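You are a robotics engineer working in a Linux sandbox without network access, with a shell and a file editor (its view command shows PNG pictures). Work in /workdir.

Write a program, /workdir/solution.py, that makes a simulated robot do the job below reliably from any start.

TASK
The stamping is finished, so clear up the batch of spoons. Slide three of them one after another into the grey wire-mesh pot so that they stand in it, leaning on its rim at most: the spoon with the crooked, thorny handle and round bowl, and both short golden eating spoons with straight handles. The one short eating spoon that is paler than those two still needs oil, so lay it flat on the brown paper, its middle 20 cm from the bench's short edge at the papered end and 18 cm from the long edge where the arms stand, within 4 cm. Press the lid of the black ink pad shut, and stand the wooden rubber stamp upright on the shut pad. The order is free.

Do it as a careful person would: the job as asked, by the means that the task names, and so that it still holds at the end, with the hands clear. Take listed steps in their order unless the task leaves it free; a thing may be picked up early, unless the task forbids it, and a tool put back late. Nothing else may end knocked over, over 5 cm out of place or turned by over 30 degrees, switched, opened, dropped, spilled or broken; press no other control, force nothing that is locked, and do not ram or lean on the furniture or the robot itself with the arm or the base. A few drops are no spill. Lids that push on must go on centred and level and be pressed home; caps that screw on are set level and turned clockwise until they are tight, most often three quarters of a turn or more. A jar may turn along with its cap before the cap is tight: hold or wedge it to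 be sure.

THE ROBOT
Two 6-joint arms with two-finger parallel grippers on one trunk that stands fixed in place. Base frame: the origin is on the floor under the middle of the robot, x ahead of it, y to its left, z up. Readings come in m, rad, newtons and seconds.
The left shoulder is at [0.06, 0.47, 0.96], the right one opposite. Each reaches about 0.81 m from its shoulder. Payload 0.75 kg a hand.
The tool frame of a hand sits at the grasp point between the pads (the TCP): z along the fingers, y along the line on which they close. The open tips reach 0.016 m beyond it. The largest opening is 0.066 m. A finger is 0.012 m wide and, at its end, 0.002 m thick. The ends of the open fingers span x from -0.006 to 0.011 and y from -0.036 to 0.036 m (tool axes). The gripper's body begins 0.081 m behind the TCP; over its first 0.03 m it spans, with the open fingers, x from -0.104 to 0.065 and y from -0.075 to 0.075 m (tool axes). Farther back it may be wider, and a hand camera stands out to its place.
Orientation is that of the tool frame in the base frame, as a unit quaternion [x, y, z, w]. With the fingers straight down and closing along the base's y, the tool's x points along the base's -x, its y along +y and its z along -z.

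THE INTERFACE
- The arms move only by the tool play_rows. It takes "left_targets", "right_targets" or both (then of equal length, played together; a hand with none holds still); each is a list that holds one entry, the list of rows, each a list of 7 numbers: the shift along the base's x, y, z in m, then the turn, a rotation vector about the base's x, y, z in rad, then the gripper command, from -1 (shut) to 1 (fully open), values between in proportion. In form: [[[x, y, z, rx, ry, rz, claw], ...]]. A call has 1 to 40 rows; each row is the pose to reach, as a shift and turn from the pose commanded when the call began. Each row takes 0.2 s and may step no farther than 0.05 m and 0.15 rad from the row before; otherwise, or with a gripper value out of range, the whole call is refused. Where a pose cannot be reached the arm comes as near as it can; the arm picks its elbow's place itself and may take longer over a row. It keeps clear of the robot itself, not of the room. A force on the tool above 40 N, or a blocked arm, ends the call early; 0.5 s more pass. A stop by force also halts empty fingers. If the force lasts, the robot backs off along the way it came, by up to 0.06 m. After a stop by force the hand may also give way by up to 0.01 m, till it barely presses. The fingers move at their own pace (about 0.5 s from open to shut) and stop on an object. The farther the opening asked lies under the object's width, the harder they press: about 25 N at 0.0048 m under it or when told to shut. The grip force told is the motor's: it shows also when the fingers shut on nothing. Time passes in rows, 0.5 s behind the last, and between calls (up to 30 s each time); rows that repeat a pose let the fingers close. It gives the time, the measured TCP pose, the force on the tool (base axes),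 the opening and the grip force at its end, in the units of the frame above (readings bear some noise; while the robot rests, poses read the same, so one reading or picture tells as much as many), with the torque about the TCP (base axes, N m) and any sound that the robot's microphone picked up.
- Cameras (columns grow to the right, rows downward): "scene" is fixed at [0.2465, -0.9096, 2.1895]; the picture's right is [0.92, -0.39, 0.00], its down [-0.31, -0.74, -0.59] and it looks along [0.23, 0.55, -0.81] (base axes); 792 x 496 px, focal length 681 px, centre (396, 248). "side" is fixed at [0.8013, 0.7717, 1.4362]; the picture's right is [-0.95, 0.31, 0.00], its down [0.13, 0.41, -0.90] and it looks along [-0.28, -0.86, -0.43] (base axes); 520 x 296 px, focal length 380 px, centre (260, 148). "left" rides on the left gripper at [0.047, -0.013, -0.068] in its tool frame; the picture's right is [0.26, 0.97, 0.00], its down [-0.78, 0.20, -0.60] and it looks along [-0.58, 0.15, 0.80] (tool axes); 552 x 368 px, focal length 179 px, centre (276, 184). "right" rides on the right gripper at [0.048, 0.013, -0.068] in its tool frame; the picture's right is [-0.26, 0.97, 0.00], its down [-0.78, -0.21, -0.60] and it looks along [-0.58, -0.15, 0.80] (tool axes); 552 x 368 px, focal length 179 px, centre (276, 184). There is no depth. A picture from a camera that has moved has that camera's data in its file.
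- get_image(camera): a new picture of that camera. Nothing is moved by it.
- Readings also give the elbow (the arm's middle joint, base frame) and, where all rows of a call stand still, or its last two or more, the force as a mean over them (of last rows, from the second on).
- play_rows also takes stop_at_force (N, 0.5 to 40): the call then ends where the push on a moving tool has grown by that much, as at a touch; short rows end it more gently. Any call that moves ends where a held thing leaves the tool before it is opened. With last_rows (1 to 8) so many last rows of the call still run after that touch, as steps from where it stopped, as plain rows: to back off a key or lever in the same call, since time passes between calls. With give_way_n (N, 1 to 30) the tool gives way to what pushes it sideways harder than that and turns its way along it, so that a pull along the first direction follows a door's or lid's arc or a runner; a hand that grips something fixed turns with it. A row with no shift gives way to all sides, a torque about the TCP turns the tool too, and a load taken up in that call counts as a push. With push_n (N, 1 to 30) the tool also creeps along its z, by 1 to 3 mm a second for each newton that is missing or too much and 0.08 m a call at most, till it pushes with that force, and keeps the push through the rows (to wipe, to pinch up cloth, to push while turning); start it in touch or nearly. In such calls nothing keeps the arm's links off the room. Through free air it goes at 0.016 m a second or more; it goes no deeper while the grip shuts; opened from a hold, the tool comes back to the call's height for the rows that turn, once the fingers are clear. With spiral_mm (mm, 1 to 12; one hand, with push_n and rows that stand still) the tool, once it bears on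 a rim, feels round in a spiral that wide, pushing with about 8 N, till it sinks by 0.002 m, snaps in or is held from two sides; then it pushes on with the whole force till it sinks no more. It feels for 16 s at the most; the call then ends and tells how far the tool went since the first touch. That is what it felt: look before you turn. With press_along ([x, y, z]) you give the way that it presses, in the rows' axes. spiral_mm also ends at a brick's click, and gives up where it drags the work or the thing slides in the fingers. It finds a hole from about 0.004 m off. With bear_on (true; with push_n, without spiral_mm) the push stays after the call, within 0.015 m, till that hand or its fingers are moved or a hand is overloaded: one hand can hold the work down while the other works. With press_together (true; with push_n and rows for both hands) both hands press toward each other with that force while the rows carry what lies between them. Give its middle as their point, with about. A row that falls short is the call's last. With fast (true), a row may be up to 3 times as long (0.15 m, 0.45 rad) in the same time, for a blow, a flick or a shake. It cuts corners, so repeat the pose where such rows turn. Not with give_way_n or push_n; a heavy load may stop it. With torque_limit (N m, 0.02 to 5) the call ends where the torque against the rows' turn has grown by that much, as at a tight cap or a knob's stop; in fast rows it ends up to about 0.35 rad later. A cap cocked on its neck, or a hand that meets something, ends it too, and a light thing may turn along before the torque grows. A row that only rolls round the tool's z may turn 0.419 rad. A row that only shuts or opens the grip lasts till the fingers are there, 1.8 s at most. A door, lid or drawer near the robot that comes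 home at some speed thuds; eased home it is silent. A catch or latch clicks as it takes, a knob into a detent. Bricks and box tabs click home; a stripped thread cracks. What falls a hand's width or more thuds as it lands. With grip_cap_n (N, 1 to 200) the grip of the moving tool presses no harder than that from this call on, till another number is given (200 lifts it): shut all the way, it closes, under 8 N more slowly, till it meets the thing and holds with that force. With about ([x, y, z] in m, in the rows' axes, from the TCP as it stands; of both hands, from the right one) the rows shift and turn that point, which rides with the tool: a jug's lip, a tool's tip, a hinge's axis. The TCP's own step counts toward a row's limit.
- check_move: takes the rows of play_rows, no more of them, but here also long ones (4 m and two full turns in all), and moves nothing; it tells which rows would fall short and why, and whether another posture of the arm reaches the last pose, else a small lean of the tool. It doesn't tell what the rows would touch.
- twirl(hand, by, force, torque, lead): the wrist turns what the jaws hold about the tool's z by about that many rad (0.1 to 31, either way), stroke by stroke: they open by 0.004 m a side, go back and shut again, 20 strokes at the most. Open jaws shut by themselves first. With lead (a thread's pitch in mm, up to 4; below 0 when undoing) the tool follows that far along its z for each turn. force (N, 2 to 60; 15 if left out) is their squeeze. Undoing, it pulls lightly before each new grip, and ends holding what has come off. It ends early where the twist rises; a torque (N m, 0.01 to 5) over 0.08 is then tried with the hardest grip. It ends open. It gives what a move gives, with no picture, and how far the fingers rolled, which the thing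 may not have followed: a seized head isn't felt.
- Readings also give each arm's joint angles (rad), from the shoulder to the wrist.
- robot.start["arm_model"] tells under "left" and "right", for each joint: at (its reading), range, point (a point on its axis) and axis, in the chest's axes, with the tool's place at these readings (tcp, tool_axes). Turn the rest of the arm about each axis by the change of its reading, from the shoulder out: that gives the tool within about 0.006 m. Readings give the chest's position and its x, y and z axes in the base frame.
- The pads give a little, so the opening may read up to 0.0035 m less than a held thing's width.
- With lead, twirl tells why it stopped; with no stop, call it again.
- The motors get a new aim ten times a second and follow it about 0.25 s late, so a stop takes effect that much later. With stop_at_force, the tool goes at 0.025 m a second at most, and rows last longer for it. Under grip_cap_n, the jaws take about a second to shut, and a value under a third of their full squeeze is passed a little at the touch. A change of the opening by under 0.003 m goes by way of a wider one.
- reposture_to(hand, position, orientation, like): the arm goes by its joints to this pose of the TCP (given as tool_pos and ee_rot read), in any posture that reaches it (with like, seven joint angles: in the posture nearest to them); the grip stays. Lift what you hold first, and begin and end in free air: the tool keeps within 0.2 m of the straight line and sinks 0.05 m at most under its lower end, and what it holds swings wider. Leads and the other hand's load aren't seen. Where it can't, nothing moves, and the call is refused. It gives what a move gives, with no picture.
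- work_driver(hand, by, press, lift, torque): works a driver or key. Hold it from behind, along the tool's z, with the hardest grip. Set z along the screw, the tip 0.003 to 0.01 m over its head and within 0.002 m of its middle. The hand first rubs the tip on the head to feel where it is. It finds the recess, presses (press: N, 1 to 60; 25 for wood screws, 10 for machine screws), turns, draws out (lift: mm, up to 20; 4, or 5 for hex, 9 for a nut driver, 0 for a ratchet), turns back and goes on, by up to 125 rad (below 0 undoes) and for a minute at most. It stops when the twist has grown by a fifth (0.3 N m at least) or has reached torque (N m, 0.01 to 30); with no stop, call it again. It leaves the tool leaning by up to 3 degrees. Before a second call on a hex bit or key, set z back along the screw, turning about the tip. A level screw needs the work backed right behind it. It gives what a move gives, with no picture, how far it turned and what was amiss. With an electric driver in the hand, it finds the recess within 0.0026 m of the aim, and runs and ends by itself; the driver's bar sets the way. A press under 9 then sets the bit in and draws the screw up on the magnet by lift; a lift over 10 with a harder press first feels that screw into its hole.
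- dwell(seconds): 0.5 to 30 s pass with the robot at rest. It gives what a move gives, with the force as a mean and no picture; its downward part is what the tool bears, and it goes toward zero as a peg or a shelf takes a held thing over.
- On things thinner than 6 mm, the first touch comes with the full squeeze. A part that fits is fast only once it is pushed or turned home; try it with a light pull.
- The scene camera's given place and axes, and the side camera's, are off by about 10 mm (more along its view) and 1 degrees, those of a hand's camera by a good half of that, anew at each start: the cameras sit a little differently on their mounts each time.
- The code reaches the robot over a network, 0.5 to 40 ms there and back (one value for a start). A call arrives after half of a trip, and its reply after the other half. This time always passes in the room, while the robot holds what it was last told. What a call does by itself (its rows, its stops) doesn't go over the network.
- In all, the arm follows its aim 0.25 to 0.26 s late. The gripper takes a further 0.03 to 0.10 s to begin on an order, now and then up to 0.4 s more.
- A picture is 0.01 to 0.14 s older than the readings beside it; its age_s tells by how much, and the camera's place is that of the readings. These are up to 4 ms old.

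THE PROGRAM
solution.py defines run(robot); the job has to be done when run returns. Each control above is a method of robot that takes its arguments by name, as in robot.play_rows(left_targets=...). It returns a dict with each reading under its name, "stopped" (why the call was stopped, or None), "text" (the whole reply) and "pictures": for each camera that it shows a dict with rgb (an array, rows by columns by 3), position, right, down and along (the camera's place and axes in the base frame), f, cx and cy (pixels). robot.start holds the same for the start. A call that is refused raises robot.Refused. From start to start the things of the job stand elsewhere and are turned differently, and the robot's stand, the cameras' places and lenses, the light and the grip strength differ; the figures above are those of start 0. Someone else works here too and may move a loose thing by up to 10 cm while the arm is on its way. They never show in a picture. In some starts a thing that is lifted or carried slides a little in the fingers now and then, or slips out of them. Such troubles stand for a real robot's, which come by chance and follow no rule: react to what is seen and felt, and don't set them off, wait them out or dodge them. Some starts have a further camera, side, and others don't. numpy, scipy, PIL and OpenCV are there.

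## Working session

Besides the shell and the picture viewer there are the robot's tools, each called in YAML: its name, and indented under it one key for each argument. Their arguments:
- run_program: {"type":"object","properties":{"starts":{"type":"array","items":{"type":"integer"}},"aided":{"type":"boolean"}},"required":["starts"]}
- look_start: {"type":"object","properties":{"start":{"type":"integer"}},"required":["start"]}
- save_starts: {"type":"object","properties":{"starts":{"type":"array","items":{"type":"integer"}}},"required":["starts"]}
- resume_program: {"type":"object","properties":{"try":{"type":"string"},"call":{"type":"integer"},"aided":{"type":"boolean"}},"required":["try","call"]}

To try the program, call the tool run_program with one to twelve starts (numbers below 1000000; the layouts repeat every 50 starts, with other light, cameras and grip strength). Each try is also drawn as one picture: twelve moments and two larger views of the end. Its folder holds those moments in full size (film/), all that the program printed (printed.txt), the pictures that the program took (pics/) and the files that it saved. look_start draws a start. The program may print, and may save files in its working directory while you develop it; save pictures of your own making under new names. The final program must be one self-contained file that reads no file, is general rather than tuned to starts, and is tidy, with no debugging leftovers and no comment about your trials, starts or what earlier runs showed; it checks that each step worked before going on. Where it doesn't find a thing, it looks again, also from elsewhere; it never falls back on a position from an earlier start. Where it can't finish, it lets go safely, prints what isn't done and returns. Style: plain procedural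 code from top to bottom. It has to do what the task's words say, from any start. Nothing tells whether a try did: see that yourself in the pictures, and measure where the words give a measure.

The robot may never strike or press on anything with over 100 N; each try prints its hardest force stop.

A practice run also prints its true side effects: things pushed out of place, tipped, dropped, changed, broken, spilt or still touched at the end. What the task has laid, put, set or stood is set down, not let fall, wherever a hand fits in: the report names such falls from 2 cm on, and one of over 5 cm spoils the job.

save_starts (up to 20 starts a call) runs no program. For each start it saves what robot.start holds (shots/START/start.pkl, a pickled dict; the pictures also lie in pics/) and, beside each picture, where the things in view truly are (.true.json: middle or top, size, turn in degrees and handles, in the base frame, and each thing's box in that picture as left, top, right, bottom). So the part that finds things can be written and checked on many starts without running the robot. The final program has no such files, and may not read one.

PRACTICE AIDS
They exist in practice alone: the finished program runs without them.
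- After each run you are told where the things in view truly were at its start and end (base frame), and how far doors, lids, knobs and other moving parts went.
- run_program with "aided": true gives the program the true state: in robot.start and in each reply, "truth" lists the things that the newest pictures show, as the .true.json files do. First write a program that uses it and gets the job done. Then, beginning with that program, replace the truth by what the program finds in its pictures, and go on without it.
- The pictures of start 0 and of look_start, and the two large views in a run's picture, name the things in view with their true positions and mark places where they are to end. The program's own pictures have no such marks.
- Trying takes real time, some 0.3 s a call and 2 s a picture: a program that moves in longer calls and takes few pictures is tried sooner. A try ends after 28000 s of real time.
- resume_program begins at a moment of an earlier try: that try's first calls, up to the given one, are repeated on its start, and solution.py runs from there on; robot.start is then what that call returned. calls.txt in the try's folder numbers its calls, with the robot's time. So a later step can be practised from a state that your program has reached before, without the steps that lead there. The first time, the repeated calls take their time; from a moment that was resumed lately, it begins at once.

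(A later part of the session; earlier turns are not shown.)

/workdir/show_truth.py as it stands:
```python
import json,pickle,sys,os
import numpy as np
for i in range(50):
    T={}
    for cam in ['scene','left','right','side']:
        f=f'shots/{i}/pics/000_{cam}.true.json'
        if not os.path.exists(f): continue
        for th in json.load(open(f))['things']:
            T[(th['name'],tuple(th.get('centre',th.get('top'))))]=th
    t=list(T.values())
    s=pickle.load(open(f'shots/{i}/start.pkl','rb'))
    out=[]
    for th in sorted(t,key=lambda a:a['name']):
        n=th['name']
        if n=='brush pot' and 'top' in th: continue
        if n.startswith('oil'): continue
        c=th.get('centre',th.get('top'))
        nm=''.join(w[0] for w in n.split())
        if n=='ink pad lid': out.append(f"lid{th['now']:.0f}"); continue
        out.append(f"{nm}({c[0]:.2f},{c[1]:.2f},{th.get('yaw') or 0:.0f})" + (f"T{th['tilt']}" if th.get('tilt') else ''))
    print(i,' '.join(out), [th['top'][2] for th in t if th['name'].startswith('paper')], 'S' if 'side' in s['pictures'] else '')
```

```bash
cd /workdir; python3 -c "
import pickle, numpy as np
from PIL import Image
np.set_printoptions(precision=2,suppress=True)
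for i in range(50):
    s=pickle.load(open(f'shots/{i}/start.pkl','rb'))
    p=s['pictures']['scene']
    print(i,p['position'],p['along'],round(p['f']),p['rgb'].shape[:2],s['pictures']['left']['f'],s['pictures']['left']['rgb'].shape[:2],np.array(s['left_tool_pos']),np.array(s['right_tool_pos']), s['chest position'][2])
for k in range(0,50,6):
    ims=[pickle.load(open(f'shots/{i}/start.pkl','rb'))['pictures']['scene']['rgb'] for i in range(k,min(k+6,50))]
    while len(ims)<6: ims.append(ims[0]*0)
    ims=[np.array(Image.fromarray(a).resize((792,496))) for a in ims]
    Image.fromarray(np.vstack([np.hstack(ims[j:j+2]) for j in (0,2,4)])).save(f'/tmp/m{k}.png')
"
```

```text
0 [ 0.25 -0.91  2.19] [ 0.23  0.55 -0.81] 681 (496, 792) 179.0 (368, 552) [0.27 0.12 1.07] [ 0.26 -0.65  1.11] 0.9599
1 [1.01 0.37 1.89] [-0.45 -0.46 -0.76] 621 (496, 792) 179.0 (368, 552) [0.31 0.17 1.07] [ 0.33 -0.71  1.06] 0.9599
2 [ 1.2  -0.48  1.91] [-0.51  0.16 -0.85] 457 (496, 792) 179.0 (368, 552) [0.31 0.18 1.1 ] [ 0.35 -0.69  1.05] 0.96
3 [ 1.01 -0.99  1.54] [-0.42  0.75 -0.51] 634 (496, 792) 179.0 (368, 552) [0.35 0.24 1.07] [ 0.37 -0.66  1.06] 0.96
4 [ 1.51 -0.08  1.56] [-0.79 -0.09 -0.61] 579 (496, 792) 179.0 (368, 552) [0.27 0.11 1.07] [ 0.33 -0.72  1.06] 0.96
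5 [0.91 0.54 1.64] [-0.32 -0.69 -0.64] 605 (496, 792) 179.0 (368, 552) [0.27 0.1  1.07] [ 0.32 -0.72  1.09] 0.9601
6 [ 0.78 -0.77  1.89] [-0.09  0.65 -0.75] 640 (496, 792) 179.0 (368, 552) [0.32 0.16 1.07] [ 0.36 -0.67  1.06] 0.9599
7 [1.1  0.41 1.81] [-0.48 -0.5  -0.72] 627 (496, 792) 179.0 (368, 552) [0.27 0.11 1.1 ] [ 0.34 -0.7   1.06] 0.9599
8 [ 1.58 -0.47  1.58] [-0.79  0.17 -0.59] 551 (496, 792) 179.0 (368, 552) [0.3  0.18 1.1 ] [ 0.35 -0.7   1.09] 0.9601
9 [ 0.97 -0.94  1.55] [-0.38  0.77 -0.51] 642 (496, 792) 179.0 (368, 552) [0.31 0.28 1.11] [ 0.4  -0.61  1.06] 0.9601
10 [ 1.5  -0.49  1.54] [-0.78  0.21 -0.59] 552 (496, 792) 179.0 (368, 552) [0.31 0.16 1.12] [ 0.35 -0.7   1.06] 0.96
11 [ 1.59 -0.05  1.56] [-0.8  -0.1  -0.59] 603 (496, 792) 179.0 (368, 552) [0.27 0.11 1.07] [ 0.33 -0.72  1.06] 0.9599
12 [ 1.18 -0.75  1.73] [-0.57  0.37 -0.73] 514 (496, 792) 179.0 (368, 552) [0.31 0.18 1.07] [ 0.34 -0.7   1.08] 0.9601
13 [ 1.32 -0.3   1.81] [-0.59  0.06 -0.8 ] 492 (496, 792) 179.0 (368, 552) [0.27 0.11 1.07] [ 0.34 -0.7   1.06] 0.9601
14 [0.97 0.36 1.88] [-0.42 -0.47 -0.78] 638 (496, 792) 179.0 (368, 552) [0.26 0.13 1.12] [ 0.35 -0.69  1.06] 0.9601
15 [ 0.99 -0.81  1.8 ] [-0.42  0.56 -0.71] 535 (496, 792) 179.0 (368, 552) [0.35 0.23 1.07] [ 0.37 -0.66  1.05] 0.96
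16 [ 0.34 -0.95  1.72] [ 0.26  0.74 -0.63] 681 (496, 792) 179.0 (368, 552) [0.35 0.23 1.07] [ 0.35 -0.69  1.06] 0.9599
17 [1.11 0.27 1.88] [-0.49 -0.36 -0.8 ] 606 (496, 792) 179.0 (368, 552) [0.29 0.2  1.13] [ 0.35 -0.69  1.06] 0.9601
18 [1.23 0.31 1.71] [-0.6  -0.46 -0.66] 658 (496, 792) 179.0 (368, 552) [0.28 0.09 1.09] [ 0.31 -0.73  1.06] 0.9599
19 [1.2  0.35 1.81] [-0.54 -0.41 -0.74] 630 (496, 792) 179.0 (368, 552) [0.32 0.16 1.07] [ 0.36 -0.67  1.06] 0.96
20 [1.16 0.67 1.57] [-0.54 -0.64 -0.55] 612 (496, 792) 179.0 (368, 552) [0.33 0.26 1.11] [ 0.39 -0.63  1.06] 0.9599
21 [1.19 0.49 1.61] [-0.58 -0.57 -0.58] 617 (496, 792) 179.0 (368, 552) [0.32 0.16 1.07] [ 0.36 -0.68  1.06] 0.9599
22 [ 0.16 -0.79  1.74] [ 0.37  0.64 -0.67] 681 (496, 792) 179.0 (368, 552) [0.31 0.18 1.09] [ 0.36 -0.68  1.06] 0.9598
23 [ 1.25 -0.33  1.86] [-0.54  0.08 -0.84] 467 (496, 792) 179.0 (368, 552) [0.3  0.18 1.07] [ 0.36 -0.68  1.08] 0.9601
24 [1.53 0.08 1.56] [-0.8  -0.18 -0.58] 644 (496, 792) 179.0 (368, 552) [0.32 0.15 1.07] [ 0.34 -0.71  1.06] 0.96
25 [ 0.25 -0.75  1.85] [ 0.3   0.61 -0.73] 681 (496, 792) 179.0 (368, 552) [0.29 0.2  1.13] [ 0.36 -0.68  1.06] 0.9601
26 [0.54 0.42 1.86] [ 0.06 -0.53 -0.84] 480 (496, 792) 179.0 (368, 552) [0.27 0.11 1.07] [ 0.32 -0.72  1.09] 0.96
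27 [ 1.46 -0.42  1.65] [-0.72  0.11 -0.68] 526 (496, 792) 179.0 (368, 552) [0.28 0.09 1.1 ] [ 0.32 -0.73  1.06] 0.9601
28 [ 1.28 -0.    1.84] [-0.57 -0.04 -0.82] 490 (496, 792) 179.0 (368, 552) [0.27 0.23 1.14] [ 0.38 -0.64  1.06] 0.96
29 [ 0.93 -1.09  2.01] [-0.26  0.68 -0.69] 681 (496, 792) 179.0 (368, 552) [0.29 0.2  1.14] [ 0.36 -0.67  1.06] 0.96
30 [ 1.17 -0.72  1.76] [-0.58  0.3  -0.76] 438 (496, 792) 179.0 (368, 552) [0.26 0.12 1.07] [ 0.33 -0.72  1.06] 0.9601
31 [0.72 0.7  1.52] [-0.15 -0.78 -0.61] 635 (496, 792) 179.0 (368, 552) [0.27 0.12 1.07] [ 0.35 -0.7   1.06] 0.9599
32 [ 1.21 -0.55  1.91] [-0.46  0.3  -0.83] 457 (496, 792) 179.0 (368, 552) [0.32 0.16 1.07] [ 0.32 -0.72  1.08] 0.96
33 [ 0.24 -0.88  1.68] [ 0.35  0.7  -0.63] 681 (496, 792) 179.0 (368, 552) [0.36 0.22 1.07] [ 0.34 -0.7   1.06] 0.9598
34 [ 0.79 -1.05  1.53] [-0.23  0.84 -0.5 ] 595 (496, 792) 179.0 (368, 552) [0.32 0.16 1.07] [ 0.35 -0.7   1.06] 0.9602
35 [ 0.28 -0.77  1.84] [ 0.27  0.62 -0.73] 681 (496, 792) 179.0 (368, 552) [0.37 0.26 1.07] [ 0.36 -0.68  1.06] 0.96
36 [ 1.44 -0.1   1.8 ] [-0.65 -0.06 -0.76] 510 (496, 792) 179.0 (368, 552) [0.27 0.1  1.07] [ 0.33 -0.72  1.06] 0.9599
37 [1.07 0.36 1.89] [-0.46 -0.42 -0.78] 613 (496, 792) 179.0 (368, 552) [0.31 0.17 1.11] [ 0.36 -0.68  1.08] 0.9598
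38 [0.78 0.68 1.57] [-0.23 -0.73 -0.64] 591 (496, 792) 179.0 (368, 552) [0.3  0.18 1.07] [ 0.34 -0.7   1.08] 0.9598
39 [0.77 0.68 1.58] [-0.19 -0.76 -0.62] 652 (496, 792) 179.0 (368, 552) [0.28 0.09 1.11] [ 0.32 -0.73  1.08] 0.96
40 [1.31 0.36 1.65] [-0.65 -0.42 -0.63] 681 (496, 792) 179.0 (368, 552) [0.29 0.2  1.09] [ 0.37 -0.67  1.06] 0.9601
41 [0.36 0.43 1.79] [ 0.16 -0.51 -0.85] 472 (496, 792) 179.0 (368, 552) [0.31 0.16 1.1 ] [ 0.36 -0.68  1.06] 0.9599
42 [1.21 0.4  1.66] [-0.59 -0.52 -0.62] 637 (496, 792) 179.0 (368, 552) [0.26 0.13 1.1 ] [ 0.34 -0.7   1.08] 0.9599
43 [1.22 0.04 1.86] [-0.54 -0.12 -0.83] 494 (496, 792) 179.0 (368, 552) [0.26 0.12 1.07] [ 0.35 -0.69  1.06] 0.9599
44 [0.61 0.73 1.66] [-0.07 -0.68 -0.73] 625 (496, 792) 179.0 (368, 552) [0.29 0.2  1.13] [ 0.36 -0.68  1.06] 0.9599
45 [ 0.19 -0.74  1.82] [ 0.35  0.58 -0.74] 681 (496, 792) 179.0 (368, 552) [0.27 0.11 1.07] [ 0.34 -0.7   1.06] 0.96
46 [-0.02 -1.02  1.9 ] [ 0.42  0.59 -0.69] 668 (496, 792) 179.0 (368, 552) [0.35 0.23 1.07] [ 0.35 -0.69  1.06] 0.9601
47 [ 1.29 -0.07  1.89] [-0.55 -0.03 -0.83] 500 (496, 792) 179.0 (368, 552) [0.31 0.17 1.07] [ 0.36 -0.68  1.06] 0.9599
48 [0.79 0.6  1.82] [-0.21 -0.54 -0.82] 586 (496, 792) 179.0 (368, 552) [0.29 0.21 1.12] [ 0.37 -0.66  1.06] 0.96
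49 [ 1.12 -0.91  1.58] [-0.53  0.64 -0.56] 616 (496, 792) 179.0 (368, 552) [0.29 0.2  1.12] [ 0.37 -0.66  1.06] 0.96
```

View /tmp/m0.png

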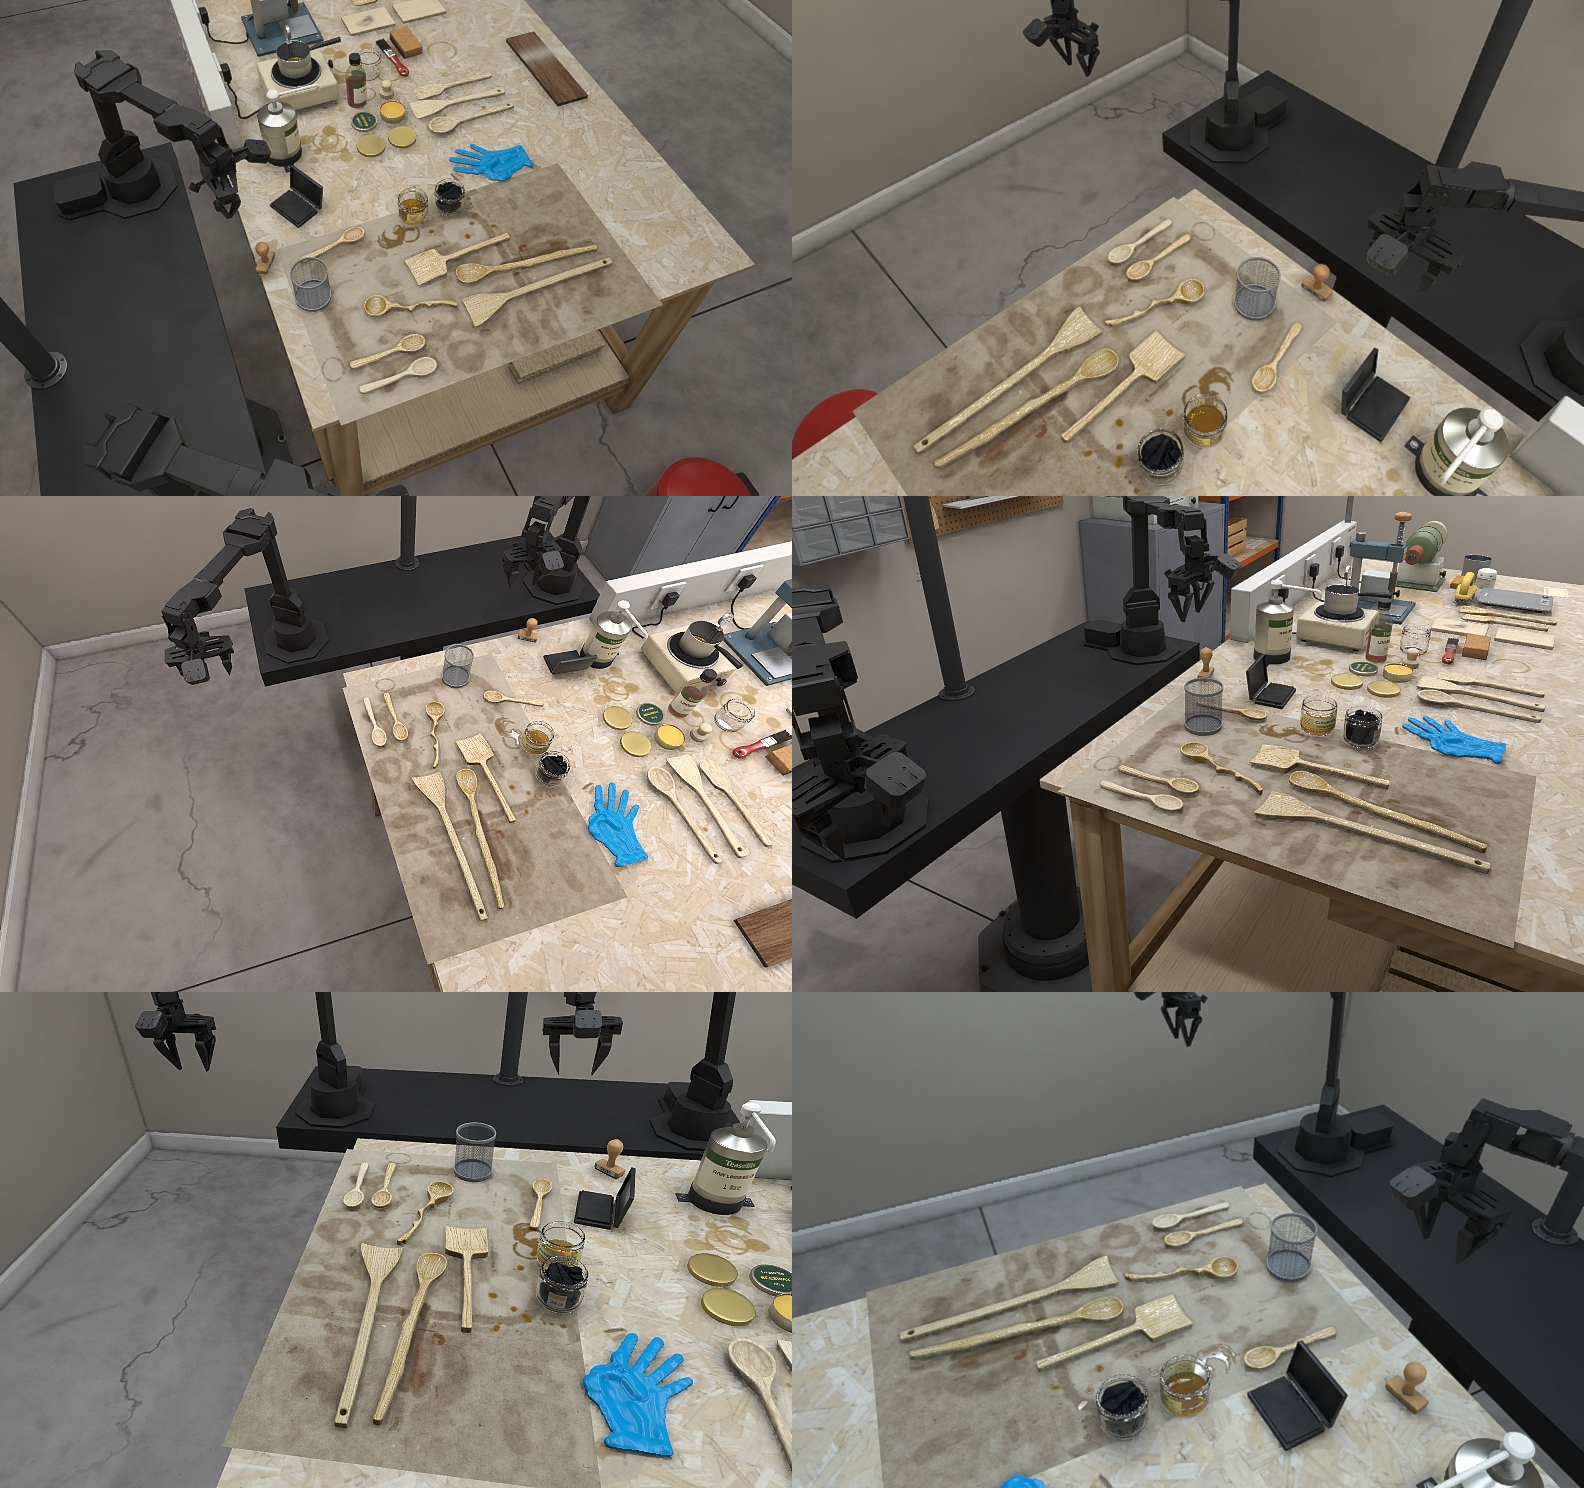

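View /tmp/m6.png

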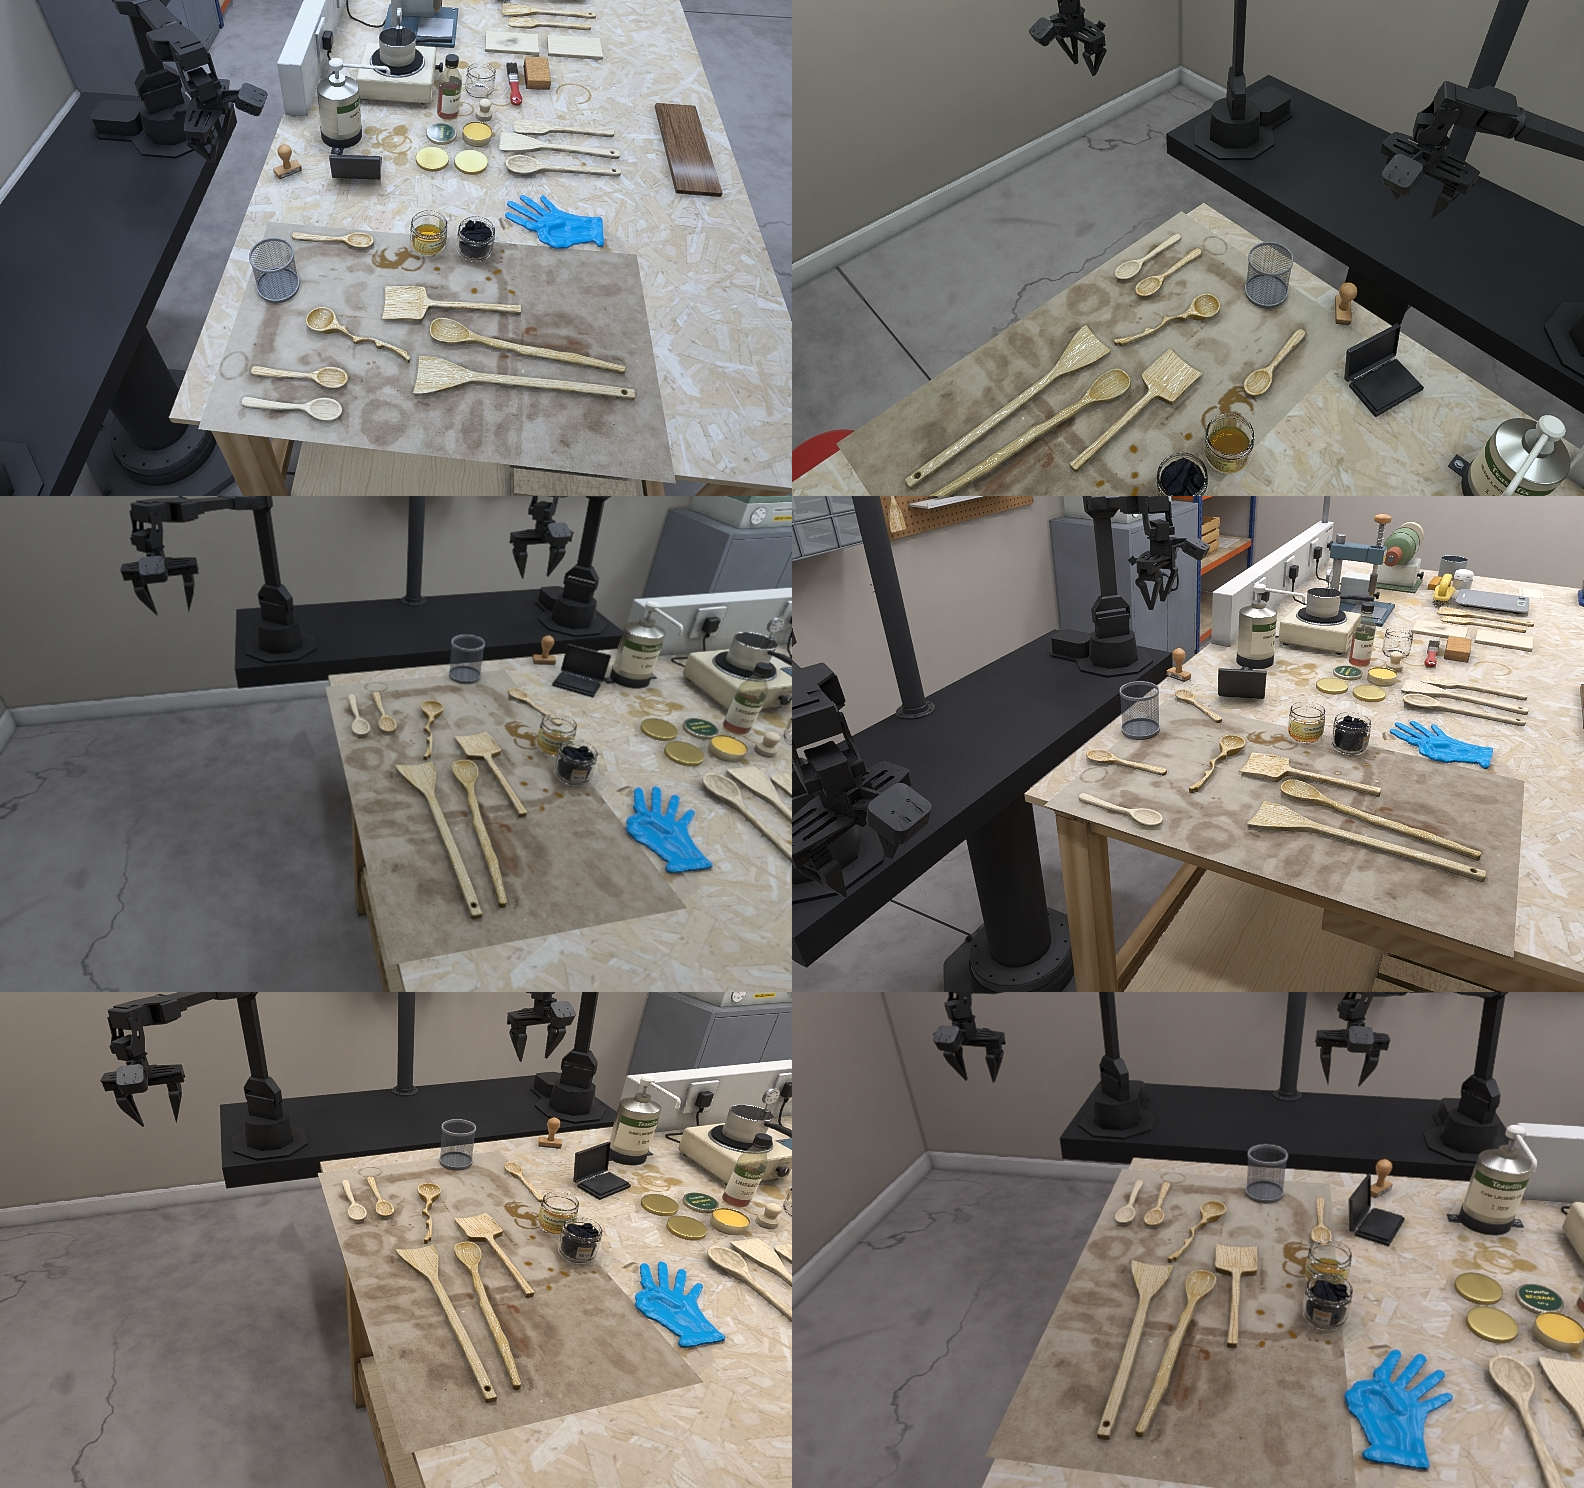

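```bash
mkdir -p /workdir/dev; cd /workdir/dev; mv ../show_truth.py . ; cat > util.py <<'E'
import json,pickle,os
import numpy as np, cv2
from PIL import Image
np.set_printoptions(precision=4,suppress=True,linewidth=160)
def load(i):
    return pickle.load(open(f'/workdir/shots/{i}/start.pkl','rb'))
def truth(i):
    T={}
    for cam in ['scene','left','right','side']:
        f=f'/workdir/shots/{i}/pics/000_{cam}.true.json'
        if not os.path.exists(f): continue
        for th in json.load(open(f))['things']:
            T[(th['name'],tuple(th.get('centre',th.get('top'))))]=th
    return list(T.values())
def proj(p,P):
    d=np.asarray(P,float)-p['position']
    z=d@p['along']
    return np.stack([p['cx']+p['f']*(d@p['right'])/z,p['cy']+p['f']*(d@p['down'])/z],-1)
def rect(p,z=0.88,x0=0.22,x1=0.82,y0=-0.45,y1=0.55,res=0.001):
    xs=np.arange(x1,x0,-res); ys=np.arange(y1,y0,-res)
    X,Y=np.meshgrid(xs,ys,indexing='ij')
    uv=proj(p,np.stack([X,Y,X*0+z],-1)).astype(np.float32)
    return cv2.remap(p['rgb'],uv[...,0]-0.5,uv[...,1]-0.5,cv2.INTER_CUBIC)
def save(a,f): Image.fromarray(np.ascontiguousarray(a)).save(f)
E
python3 -c "
from util import *
ims=[rect(load(i)['pictures']['scene'],res=0.00125) for i in (0,2,3,8,9,31)]
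save(np.vstack([np.hstack(ims[j:j+2]) for j in (0,2,4)]),'/tmp/a.png')
"
```

```text
(no output)
```

View /tmp/a.png

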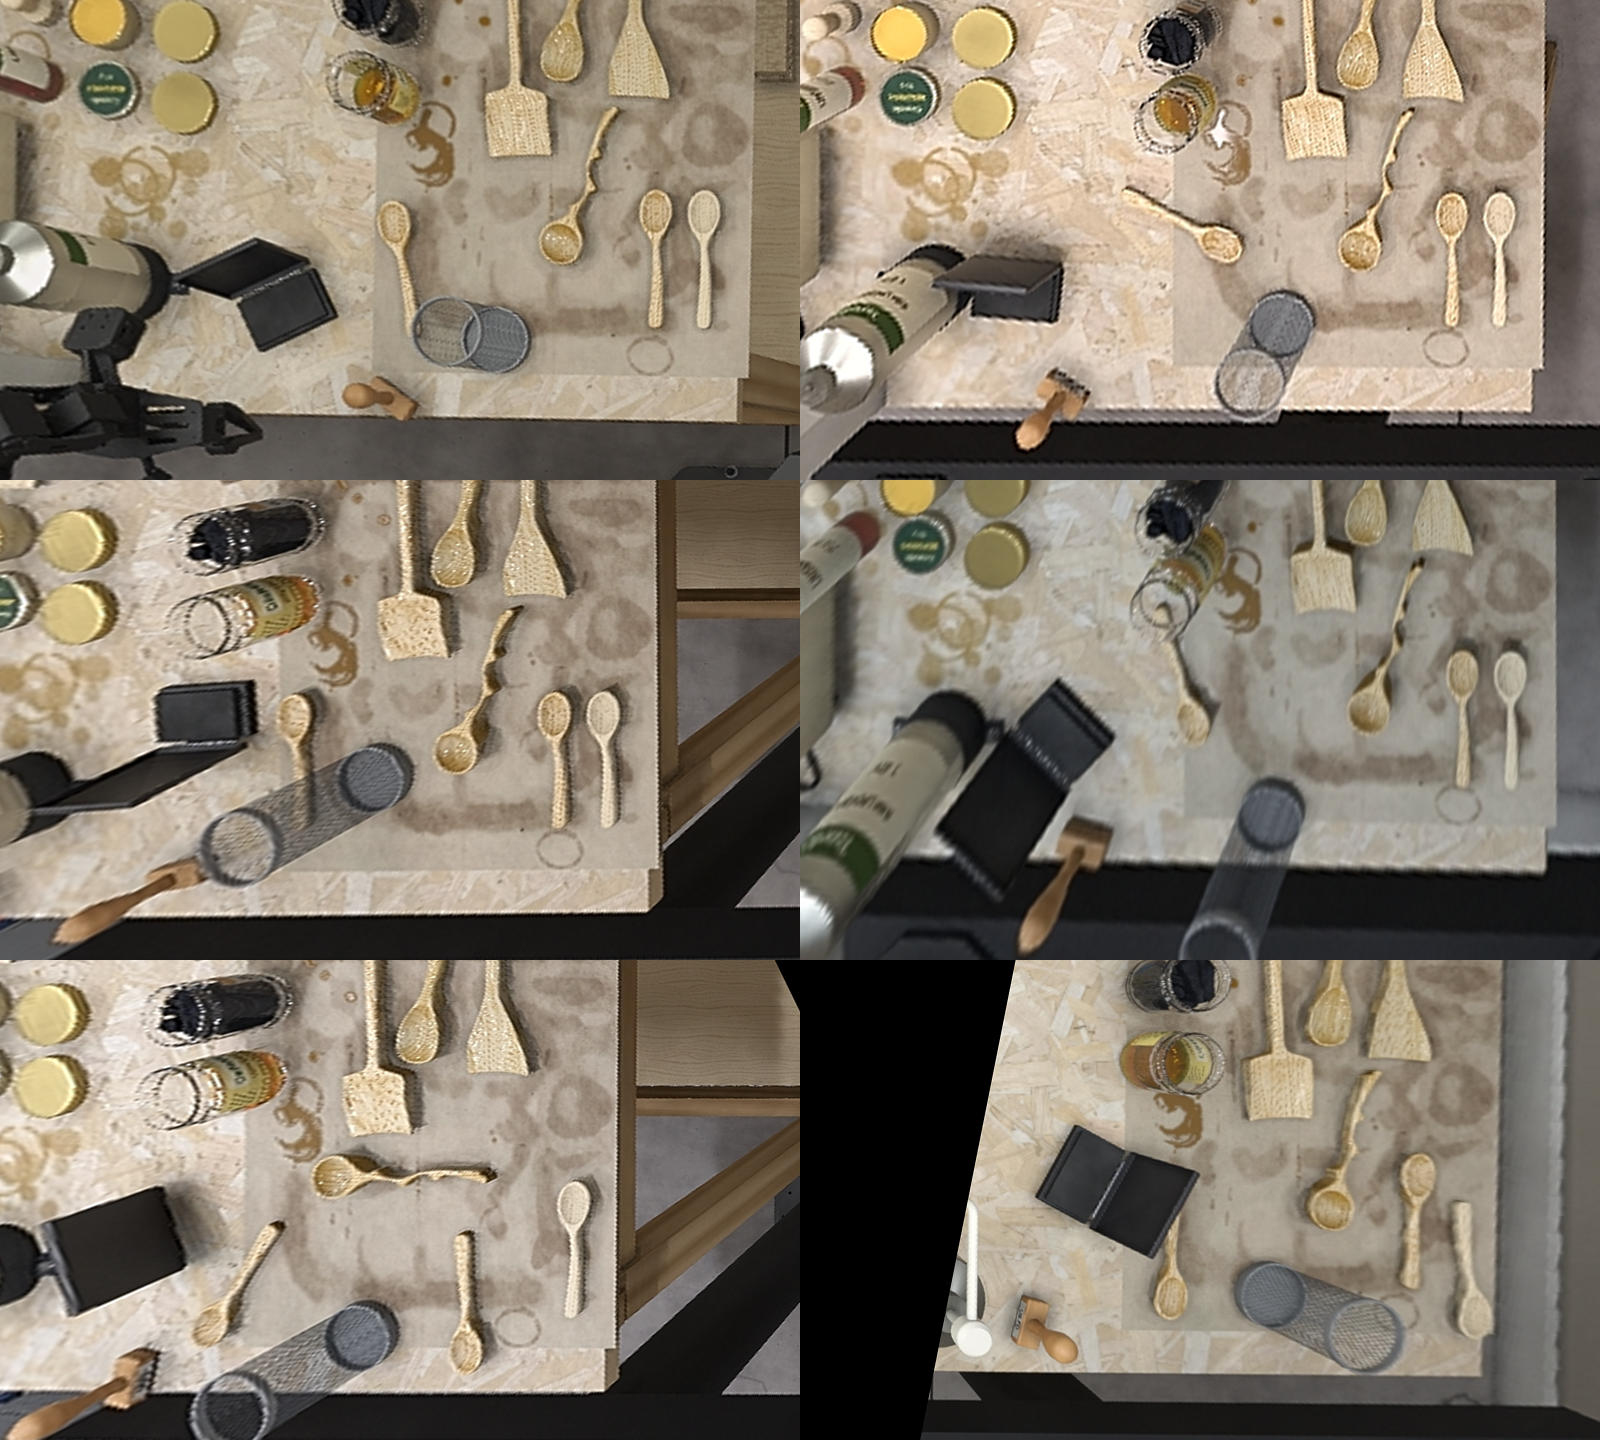

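```bash
cd /workdir; cat > solution.py <<'E'
import numpy as np, pickle, time
from scipy.spatial.transform import Rotation as Rot
np.set_printoptions(precision=4,suppress=True)
LOG=[]
def run(robot):
    st=dict(robot.start)
    def pose(h): return np.array(st[h+'_tool_pos']),Rot.from_quat(st[h+'_ee_rot'])
    def go(h,p,R,g=1.0,**kw):
        p0,R0=pose(h)
        dp=np.array(p)-p0; dr=(R*R0.inv()).as_rotvec()
        n=int(max(np.linalg.norm(dp)/0.03,np.linalg.norm(dr)/0.12))+1
        rows=[[*(dp*k/n),*(dr*k/n),g] for k in range(1,n+1)]
        t=time.time()
        r=robot.play_rows(**{h+'_targets':[rows]},**kw)
        st.update(r)
        p1,R1=pose(h)
        print(h,'err',(p1-p)*1000,np.degrees((R1*R.inv()).as_rotvec()),r['stopped'],list(r['pictures']),r[h+'_force'],'t',r['time_s'],round(time.time()-t,2))
        return r
    def shot(c):
        t=time.time()
        r=robot.get_image(camera=c)
        LOG.append((c,r,{k:v for k,v in st.items() if k!='pictures'}))
        print('shot',c,round(time.time()-t,2),list(r.keys()))
        return r
    down=Rot.from_quat([0,1,0,0])
    def ori(yaw,tilt): return Rot.from_euler('z',yaw,degrees=True)*Rot.from_euler('y',-tilt,degrees=True)*down
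    r=go('right',[0.40,-0.30,1.12],ori(0,0)); print(r['text'])
    r=shot('right'); print(r['text'])
    go('right',[0.40,-0.30,1.12],ori(0,0))
    go('right',[0.40,-0.30,1.12],ori(0,0))
    go('right',[0.48,-0.26,1.05],ori(0,-15)); shot('right')
    go('right',[0.48,-0.26,0.96],ori(0,0)); shot('right')
    go('right',[0.48,-0.26,0.92],ori(0,0)); shot('right')
    go('right',[0.48,-0.26,0.92],ori(0,0),g=-1);go('right',[0.48,-0.26,0.92],ori(0,0),g=-1); shot('right')
    go('right',[0.48,-0.26,0.92],ori(0,0),g=0);go('right',[0.48,-0.26,0.92],ori(0,0),g=0); shot('right')
    go('right',[0.52,-0.16,1.0],ori(-18,20)); shot('right')
    go('right',[0.55,-0.16,0.94],ori(-18,30)); shot('right')
    go('right',[0.5,-0.16,1.15],ori(50,30)); shot('right')
    go('right',[0.39,-0.06,1.15],ori(50,50)); shot('right')
    go('right',[0.39,-0.06,1.05],ori(50,60)); shot('right'); shot('scene')
    go('right',[0.3,-0.5,1.15],ori(0,0))
    go('left',[0.40,0.15,1.15],ori(0,0)); shot('left')
    go('left',[0.40,0.15,1.05],ori(-45,0)); shot('left')
    go('left',[0.311,0.065,1.0],ori(-35,0)); shot('left')
    go('left',[0.42,0.2,1.02],ori(26,0)); shot('left')
    go('left',[0.42,0.2,1.12],ori(-40,0)); shot('left')
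    print(robot.check_move(left_targets=[[[0.5,0,0,0,0,0,1]]]))
    pickle.dump(LOG,open('log.pkl','wb'))
E
```

```text
(no output)
```

run_program:
  starts: [0]
  aided: true

```text
start 0: the program ran to its end; ended at 34 s after 39 calls; force stops 0; side effects: none; picture: runs/004_start0/film.png
truly, at the start (base frame, m): round thorn spoon middle [0.581, -0.17, 0.889], turned 162.0 degrees; brush pot top [0.386, -0.062, 0.884], turned -34.0 degrees; finished eating spoon middle [0.472, 0.055, 0.886], turned 10.0 degrees; finished eating spoon middle [0.49, -0.26, 0.886], turned 0.0 degrees; sanded eating spoon middle [0.49, -0.32, 0.886], turned 0.0 degrees; papered oiling area top [0.73, -0.12, 0.88], turned 90.0 degrees; ink pad lid middle [0.463, 0.223, 0.924], turned to 100.5 degrees (shut 0.0, open 180.0); rubber stamp middle [0.311, 0.065, 0.919], turned 55.0 degrees; ink pad middle [0.419, 0.201, 0.887], turned -64.0 degrees; brush pot middle [0.386, -0.062, 0.929], turned -34.0 degrees; oil pump middle [0.475, 0.4, 1.074], slid to -0.0 (shut 0.0, open 0.013)
truly, at the end (base frame, m): round thorn spoon middle [0.581, -0.17, 0.889], turned 162.0 degrees; brush pot top [0.386, -0.062, 0.884], turned -34.0 degrees; finished eating spoon middle [0.472, 0.055, 0.886], turned 10.0 degrees; finished eating spoon middle [0.49, -0.26, 0.886], turned 0.0 degrees; sanded eating spoon middle [0.49, -0.32, 0.886], turned 0.0 degrees; papered oiling area top [0.73, -0.12, 0.88], turned 90.0 degrees; ink pad lid middle [0.463, 0.223, 0.924], turned to 100.5 degrees (shut 0.0, open 180.0); rubber stamp middle [0.311, 0.065, 0.919], turned 55.0 degrees; ink pad middle [0.419, 0.201, 0.887], turned -64.0 degrees; oil pump middle [0.475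, 0.4, 1.074], slid to -0.0 (shut 0.0, open 0.013); brush pot middle [0.386, -0.062, 0.929], turned -34.0 degrees; oil jar middle [0.687, 0.075, 0.912], turned 52.0 degrees; oil jar lid middle [0.675, 0.335, 0.885], turned 90.0 degrees; lid middle [0.7, 0.515, 1.033], turned 76.0 degrees; wax tin lid middle [0.69, 0.43, 0.884], turned 90.0 degrees; wadded black rag middle [0.782, 0.07, 0.911]
truly, parts that move: ink pad lid turns from 0 (shut) to 180 (open) degrees: 100.5 at the start, 100.5 to 100.5 on the way, 100.5 at the end; oil pump slides from 0 (shut) to 13 (open) mm: -0 at the start, -0 to -0 on the way, -0 at the end
pose from here)', 'left hand would fall short': 'row 1 (row 1: joint 5 at its end (1 is at the shoulder); short by 0.468 m and 0.0 rad; no clear posture reaches the last pose from here)', 'truth': [{'name': 'round thorn spoon', 'centre': [0.581, -0.17, 0.889], 'size': [0.209, 0.054, 0.018], 'yaw': 162.0, 'tilt': 0, 'foot_top_z': [0.88, 0.898]}, {'name': 'brush pot', 'top': [0.386, -0.062, 0.884], 'size': [0.055, 0.055], 'yaw': -34.0}, {'name': 'finished eating spoon', 'centre': [0.472, 0.055, 0.886], 'size': [0.172, 0.04, 0.012], 'yaw': 10.0, 'tilt': 0, 'foot_top_z': [0.88, 0.893]}, {'name': 'finished eating spoon', 'centre': [0.49, -0.26, 0.886], 'size': [0.172, 0.04, 0.012], 'yaw': 0.0, 'tilt': 0, 'foot_top_z': [0.88, 0.893]}, {'name': 'sanded eating spoon', 'centre': [0.49, -0.32, 0.886], 'size': [0.172, 0.04, 0.012], 'yaw': 0.0, 'tilt': 0, 'foot_top_z': [0.88, 0.892]}, {'name': 'papered oiling area', 'top': [0.73, -0.12, 0.88], 'size': [0.42, 0.72], 'yaw': 90.0}, {'name': 'ink pad lid', 'centre': [0.463, 0.223, 0.924], 'moves': 'turns', 'axis': [-0.44, 0.9, 0.0], 'pivot': [0.452, 0.217, 0.889], 'now': 100.5, 'shut_open': [0.0, 180.0]}, {'name':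 'rubber stamp', 'centre': [0.311, 0.065, 0.919], 'size': [0.06, 0.032, 0.078], 'yaw': 55.0, 'tilt': 0, 'foot_top_z': [0.88, 0.958]}, {'name': 'ink pad', 'centre': [0.419, 0.201, 0.887], 'size': [0.106, 0.068, 0.014], 'yaw': -64.0, 'tilt': 0, 'foot_top_z': [0.88, 0.894]}, {'name': 'oil pump', 'centre': [0.475, 0.4, 1.074], 'handles': [[0.45, 0.4, 1.086]], 'moves': 'slides', 'axis': [0.0, 0.0, -1.0], 'now': -0.0, 'shut_open': [0.0, 0.013]}, {'name': 'brush pot', 'centre': [0.386, -0.062, 0.929], 'size': [0.08, 0.08, 0.098], 'yaw': -34.0, 'tilt': 0, 'foot_top_z': [0.88, 0.978]}, {'name': 'oil jar', 'centre': [0.687, 0.075, 0.912], 'size': [0.074, 0.073, 0.064], 'yaw': 52.0, 'tilt': 0, 'foot_top_z': [0.88, 0.944]}, {'name': 'oil jar lid', 'centre': [0.675, 0.335, 0.885], 'size': [0.08, 0.078, 0.01], 'yaw': 90.0, 'tilt': 0, 'foot_top_z': [0.88, 0.889]}, {'name': 'lid', 'centre': [0.7, 0.515, 1.033], 'size': [0.031, 0.031, 0.016], 'yaw': 76.0, 'tilt': 0, 'foot_top_z': [1.025, 1.041]}, {'name': 'wax tin lid', 'centre': [0.69, 0.43, 0.884], 'size': [0.076, 0.074, 0.009], 'yaw': 90.0, 'tilt': 0, 'foot_top_z': [0.88, 0.889]}, {'name': 'wadded black rag', 'centre': [0.782, 0.07, 0.911], 'corners': [[0.755, 0.088, 0.919], [0.767, 0.041, 0.913], [0.809, 0.055, 0.902], [0.801, 0.095, 0.907]], 'top_z': 0.94}], 'pictures': {}}
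```

```bash
cd /workdir/runs/004_start0; ls . pics film; cut -c1-260 printed.txt | head -90; head -8 calls.txt
```

```text
.:
calls.txt
film
film.png
log.pkl
pics
printed.txt
solution.py

film:
00_0s.png
01_6s.png
02_6s.png
03_11s.png
04_17s.png
05_17s.png
06_19s.png
07_19s.png
08_25s.png
09_31s.png
10_31s.png
11_34s.png

pics:
000_left.json
000_left.png
000_right.json
000_right.png
000_scene.json
000_scene.png
000_side.json
000_side.png
002_right.json
002_right.png
007_right.json
007_right.png
009_right.json
009_right.png
011_right.json
011_right.png
014_right.json
014_right.png
018_right.json
018_right.png
020_right.json
020_right.png
022_right.json
022_right.png
025_right.json
025_right.png
027_right.json
027_right.png
029_right.json
029_right.png
030_scene.json
030_scene.png
034_left.json
034_left.png
036_left.json
036_left.png
038_left.json
038_left.png
041_left.json
041_left.png
043_left.json
043_left.png
right err [-2.4 -2.2 -0.6] [-0.9167  0.     -0.2292] None [] [-12.9, -7.1, -12.2] t 3.2 3.88
time_s: 3.2
left_tool_pos: [0.2661, 0.1152, 1.0708]
left_ee_rot: [0.0, 1.0, 0.004, -0.002]
left_force: [-2.6, 5.1, -3.5]
left_torque: [-0.27, -0.07, 0.0]
left_finger_gap: 0.0659
left_grasp_force: 0.0
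left_joint angles: [1.045, 0.183, 0.0, 1.299, -0.002, 1.669, 1.044]
left_elbow: [0.1167, 0.3718, 1.2444]
right_tool_pos: [0.3976, -0.3022, 1.1194]
right_ee_rot: [0.002, 1.0, -0.008, 0.0]
right_force: [-12.9, -7.1, -12.2]
right_torque: [0.23, -0.28, 0.07]
right_finger_gap: 0.0662
right_grasp_force: 0.0
right_joint angles: [0.468, 0.087, 0.0, 1.264, -0.014, 1.799, 0.468]
right_elbow: [0.1357, -0.4307, 1.2536]
right joints allow a turn about the tool's z of: [2.443, -3.491]
chest position: [0.0001, 0.0002, 0.9599]
chest axes: [[1.0, 0.0, 0.0], [0.0, 1.0, 0.0], [0.0, 0.0, 1.0]]
shot right 1.5 ['stopped', 'text', 'taken', 'truth', 'pictures']
taken
right err [-0.4  1.5  0.2] [-0.1146  0.2292  0.2292] None [] [-15.1, -7.3, -11.9] t 3.9 0.98
right err [0.6 0.9 0. ] [0.     0.1146 0.2292] None [] [-4.6, -1.2, -2.5] t 4.7 1.07
right err [ 1.3  0.3 -1.1] [-0.1136 -0.5225  0.015 ] None [] [-24.1, -10.9, -12.1] t 6.0 1.67
shot right 2.12 ['stopped', 'text', 'taken', 'truth', 'pictures']
right err [  1.1  -1.  -12.8] [-0.5729  2.177  -0.3437] None [] [19.1, 9.2, 0.2] t 7.2 1.33
shot right 1.41 ['stopped', 'text', 'taken', 'truth', 'pictures']
right err [-1.8  0.  -0.7] [ 0.     -0.3438  0.1146] None [] [19.0, 8.3, 0.1] t 7.9 1.02
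shot right 1.33 ['stopped', 'text', 'taken', 'truth', 'pictures']
right err [-1.9  0.1 -1.2] [ 0.1146 -0.3438  0.1146] None [] [-0.4, 0.4, -6.4] t 9.2 1.42
right err [-1.4 -0.4  3.4] [ 0.1146 -0.1146  0.1146] None [] [-8.9, -3.0, -6.2] t 9.9 1.01
shot right 1.33 ['stopped', 'text', 'taken', 'truth', 'pictures']
right err [-0.5 -0.2  5.1] [ 0.1146 -0.3438  0.1146] None [] [-11.2, -5.4, -4.1] t 10.6 0.96
right err [0.6 0.2 5.5] [ 0.2292 -0.4584 -0.3438] None [] [-13.6, -6.5, -1.7] t 11.3 0.97
shot right 1.73 ['stopped', 'text', 'taken', 'truth', 'pictures']
right err [ 2.7 -1.8 -3.2] [-0.3662  0.1227  0.2892] None [] [-17.8, -15.8, -6.3] t 12.9 1.93
shot right 2.3 ['stopped', 'text', 'taken', 'truth', 'pictures']
right err [0.6 1.9 4.9] [ 0.4657 -0.5941 -0.0734] None [] [4.0, 2.8, 5.6] t 14.0 1.22
shot right 1.52 ['stopped', 'text', 'taken', 'truth', 'pictures']
right err [  1.7   2.1 -11.7] [-0.2849  1.1205 -0.0792] None [] [-13.6, -8.1, -11.6] t 16.5 2.76
shot right 2.04 ['stopped', 'text', 'taken', 'truth', 'pictures']
right err [ 5.1  3.3 -4.2] [-0.9529  0.5533 -0.1686] None [] [11.9, 13.3, 7.4] t 18.1 1.7
shot right 1.66 ['stopped', 'text', 'taken', 'truth', 'pictures']
right err [-2.1 -3.7  4.1] [ 0.231  -0.4327 -0.1199] None [] [8.7, 10.6, 1.1] t 19.4 1.62
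shot right 1.5 ['stopped', 'text', 'taken', 'truth', 'pictures']
shot scene 1.91 ['stopped', 'text', 'taken', 'truth', 'pictures']
right err [-3.5  1.5 12.6] [ 0.5729 -1.8333  0.4583] None [] [-9.0, 1.3, -11.8] t 23.2 4.22
left err [-3.5  1.6  1.1] [-0.8021 -0.3438 -0.1146] None [] [-8.4, 6.9, -3.9] t 25.2 2.38
shot left 1.99 ['stopped', 'text', 'taken', 'truth', 'pictures']
left err [  2.1  -3.4 -18.7] [1.388  2.1533 0.3332] None [] [18.7, -17.8, 6.6] t 27.1 2.3
shot left 1.5 ['stopped', 'text', 'taken', 'truth', 'pictures']
left err [-0.4  3.5  6.2] [ 0.455  -1.2251 -0.1662] None [] [9.5, -16.6, 5.3] t 28.7 1.84
shot left 1.39 ['stopped', 'text', 'taken', 'truth', 'pictures']
left err [-1.2 -1.5 -6.6] [ 1.8633  0.0775 -0.234 ] None [] [-0.6, 0.7, -8.3] t 31.0 2.68
shot left 1.87 ['stopped', 'text', 'taken', 'truth', 'pictures']
left err [-1.2  0.1 16.5] [-2.0653  1.3614  0.4841] None [] [-19.7, 13.2, -15.0] t 33.6 2.95
shot left 1.37 ['stopped', 'text', 'taken', 'truth', 'pictures']
{'stopped': None, 'text': 'left hand would fall short: row 1 (row 1: joint 5 at its end (1 is at the shoulder); short by 0.468 m and 0.0 rad; no clear posture reaches the last pose from here)', 'left hand would fall short': 'row 1 (row 1: joint 5 at its end (1
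1 3.2 s play_rows
2 3.2 s get_image
3 3.9 s play_rows
4 4.7 s play_rows
5 6.0 s play_rows
6 6.1 s get_image
7 7.2 s play_rows
8 7.2 s get_image
```

```bash
cd /workdir/dev; cat >> util.py <<'E'
def sheet(ims,cols,f,labels=None):
    h=max(a.shape[0] for a in ims); w=max(a.shape[1] for a in ims)
    rows=(len(ims)+cols-1)//cols
    S=np.zeros((rows*h,cols*w,3),np.uint8)
    for k,a in enumerate(ims):
        if a.ndim==2: a=np.dstack([a]*3)
        a=np.ascontiguousarray(a.astype(np.uint8)).copy()
        if labels is not None:
            cv2.putText(a,str(labels[k]),(4,16),0,0.55,(0,0,0),3); cv2.putText(a,str(labels[k]),(4,16),0,0.55,(255,255,0),1)
        S[k//cols*h:k//cols*h+a.shape[0],k%cols*w:k%cols*w+a.shape[1]]=a
    save(S,f)
E
python3 -c "
from util import *
L=pickle.load(open('../runs/004_start0/log.pkl','rb'))
ims=[r['pictures'][c]['rgb'] for c,r,s in L if c!='scene']
sheet(ims[:15],3,'/tmp/a.png',range(16))
"
```

```text
(no output)
```

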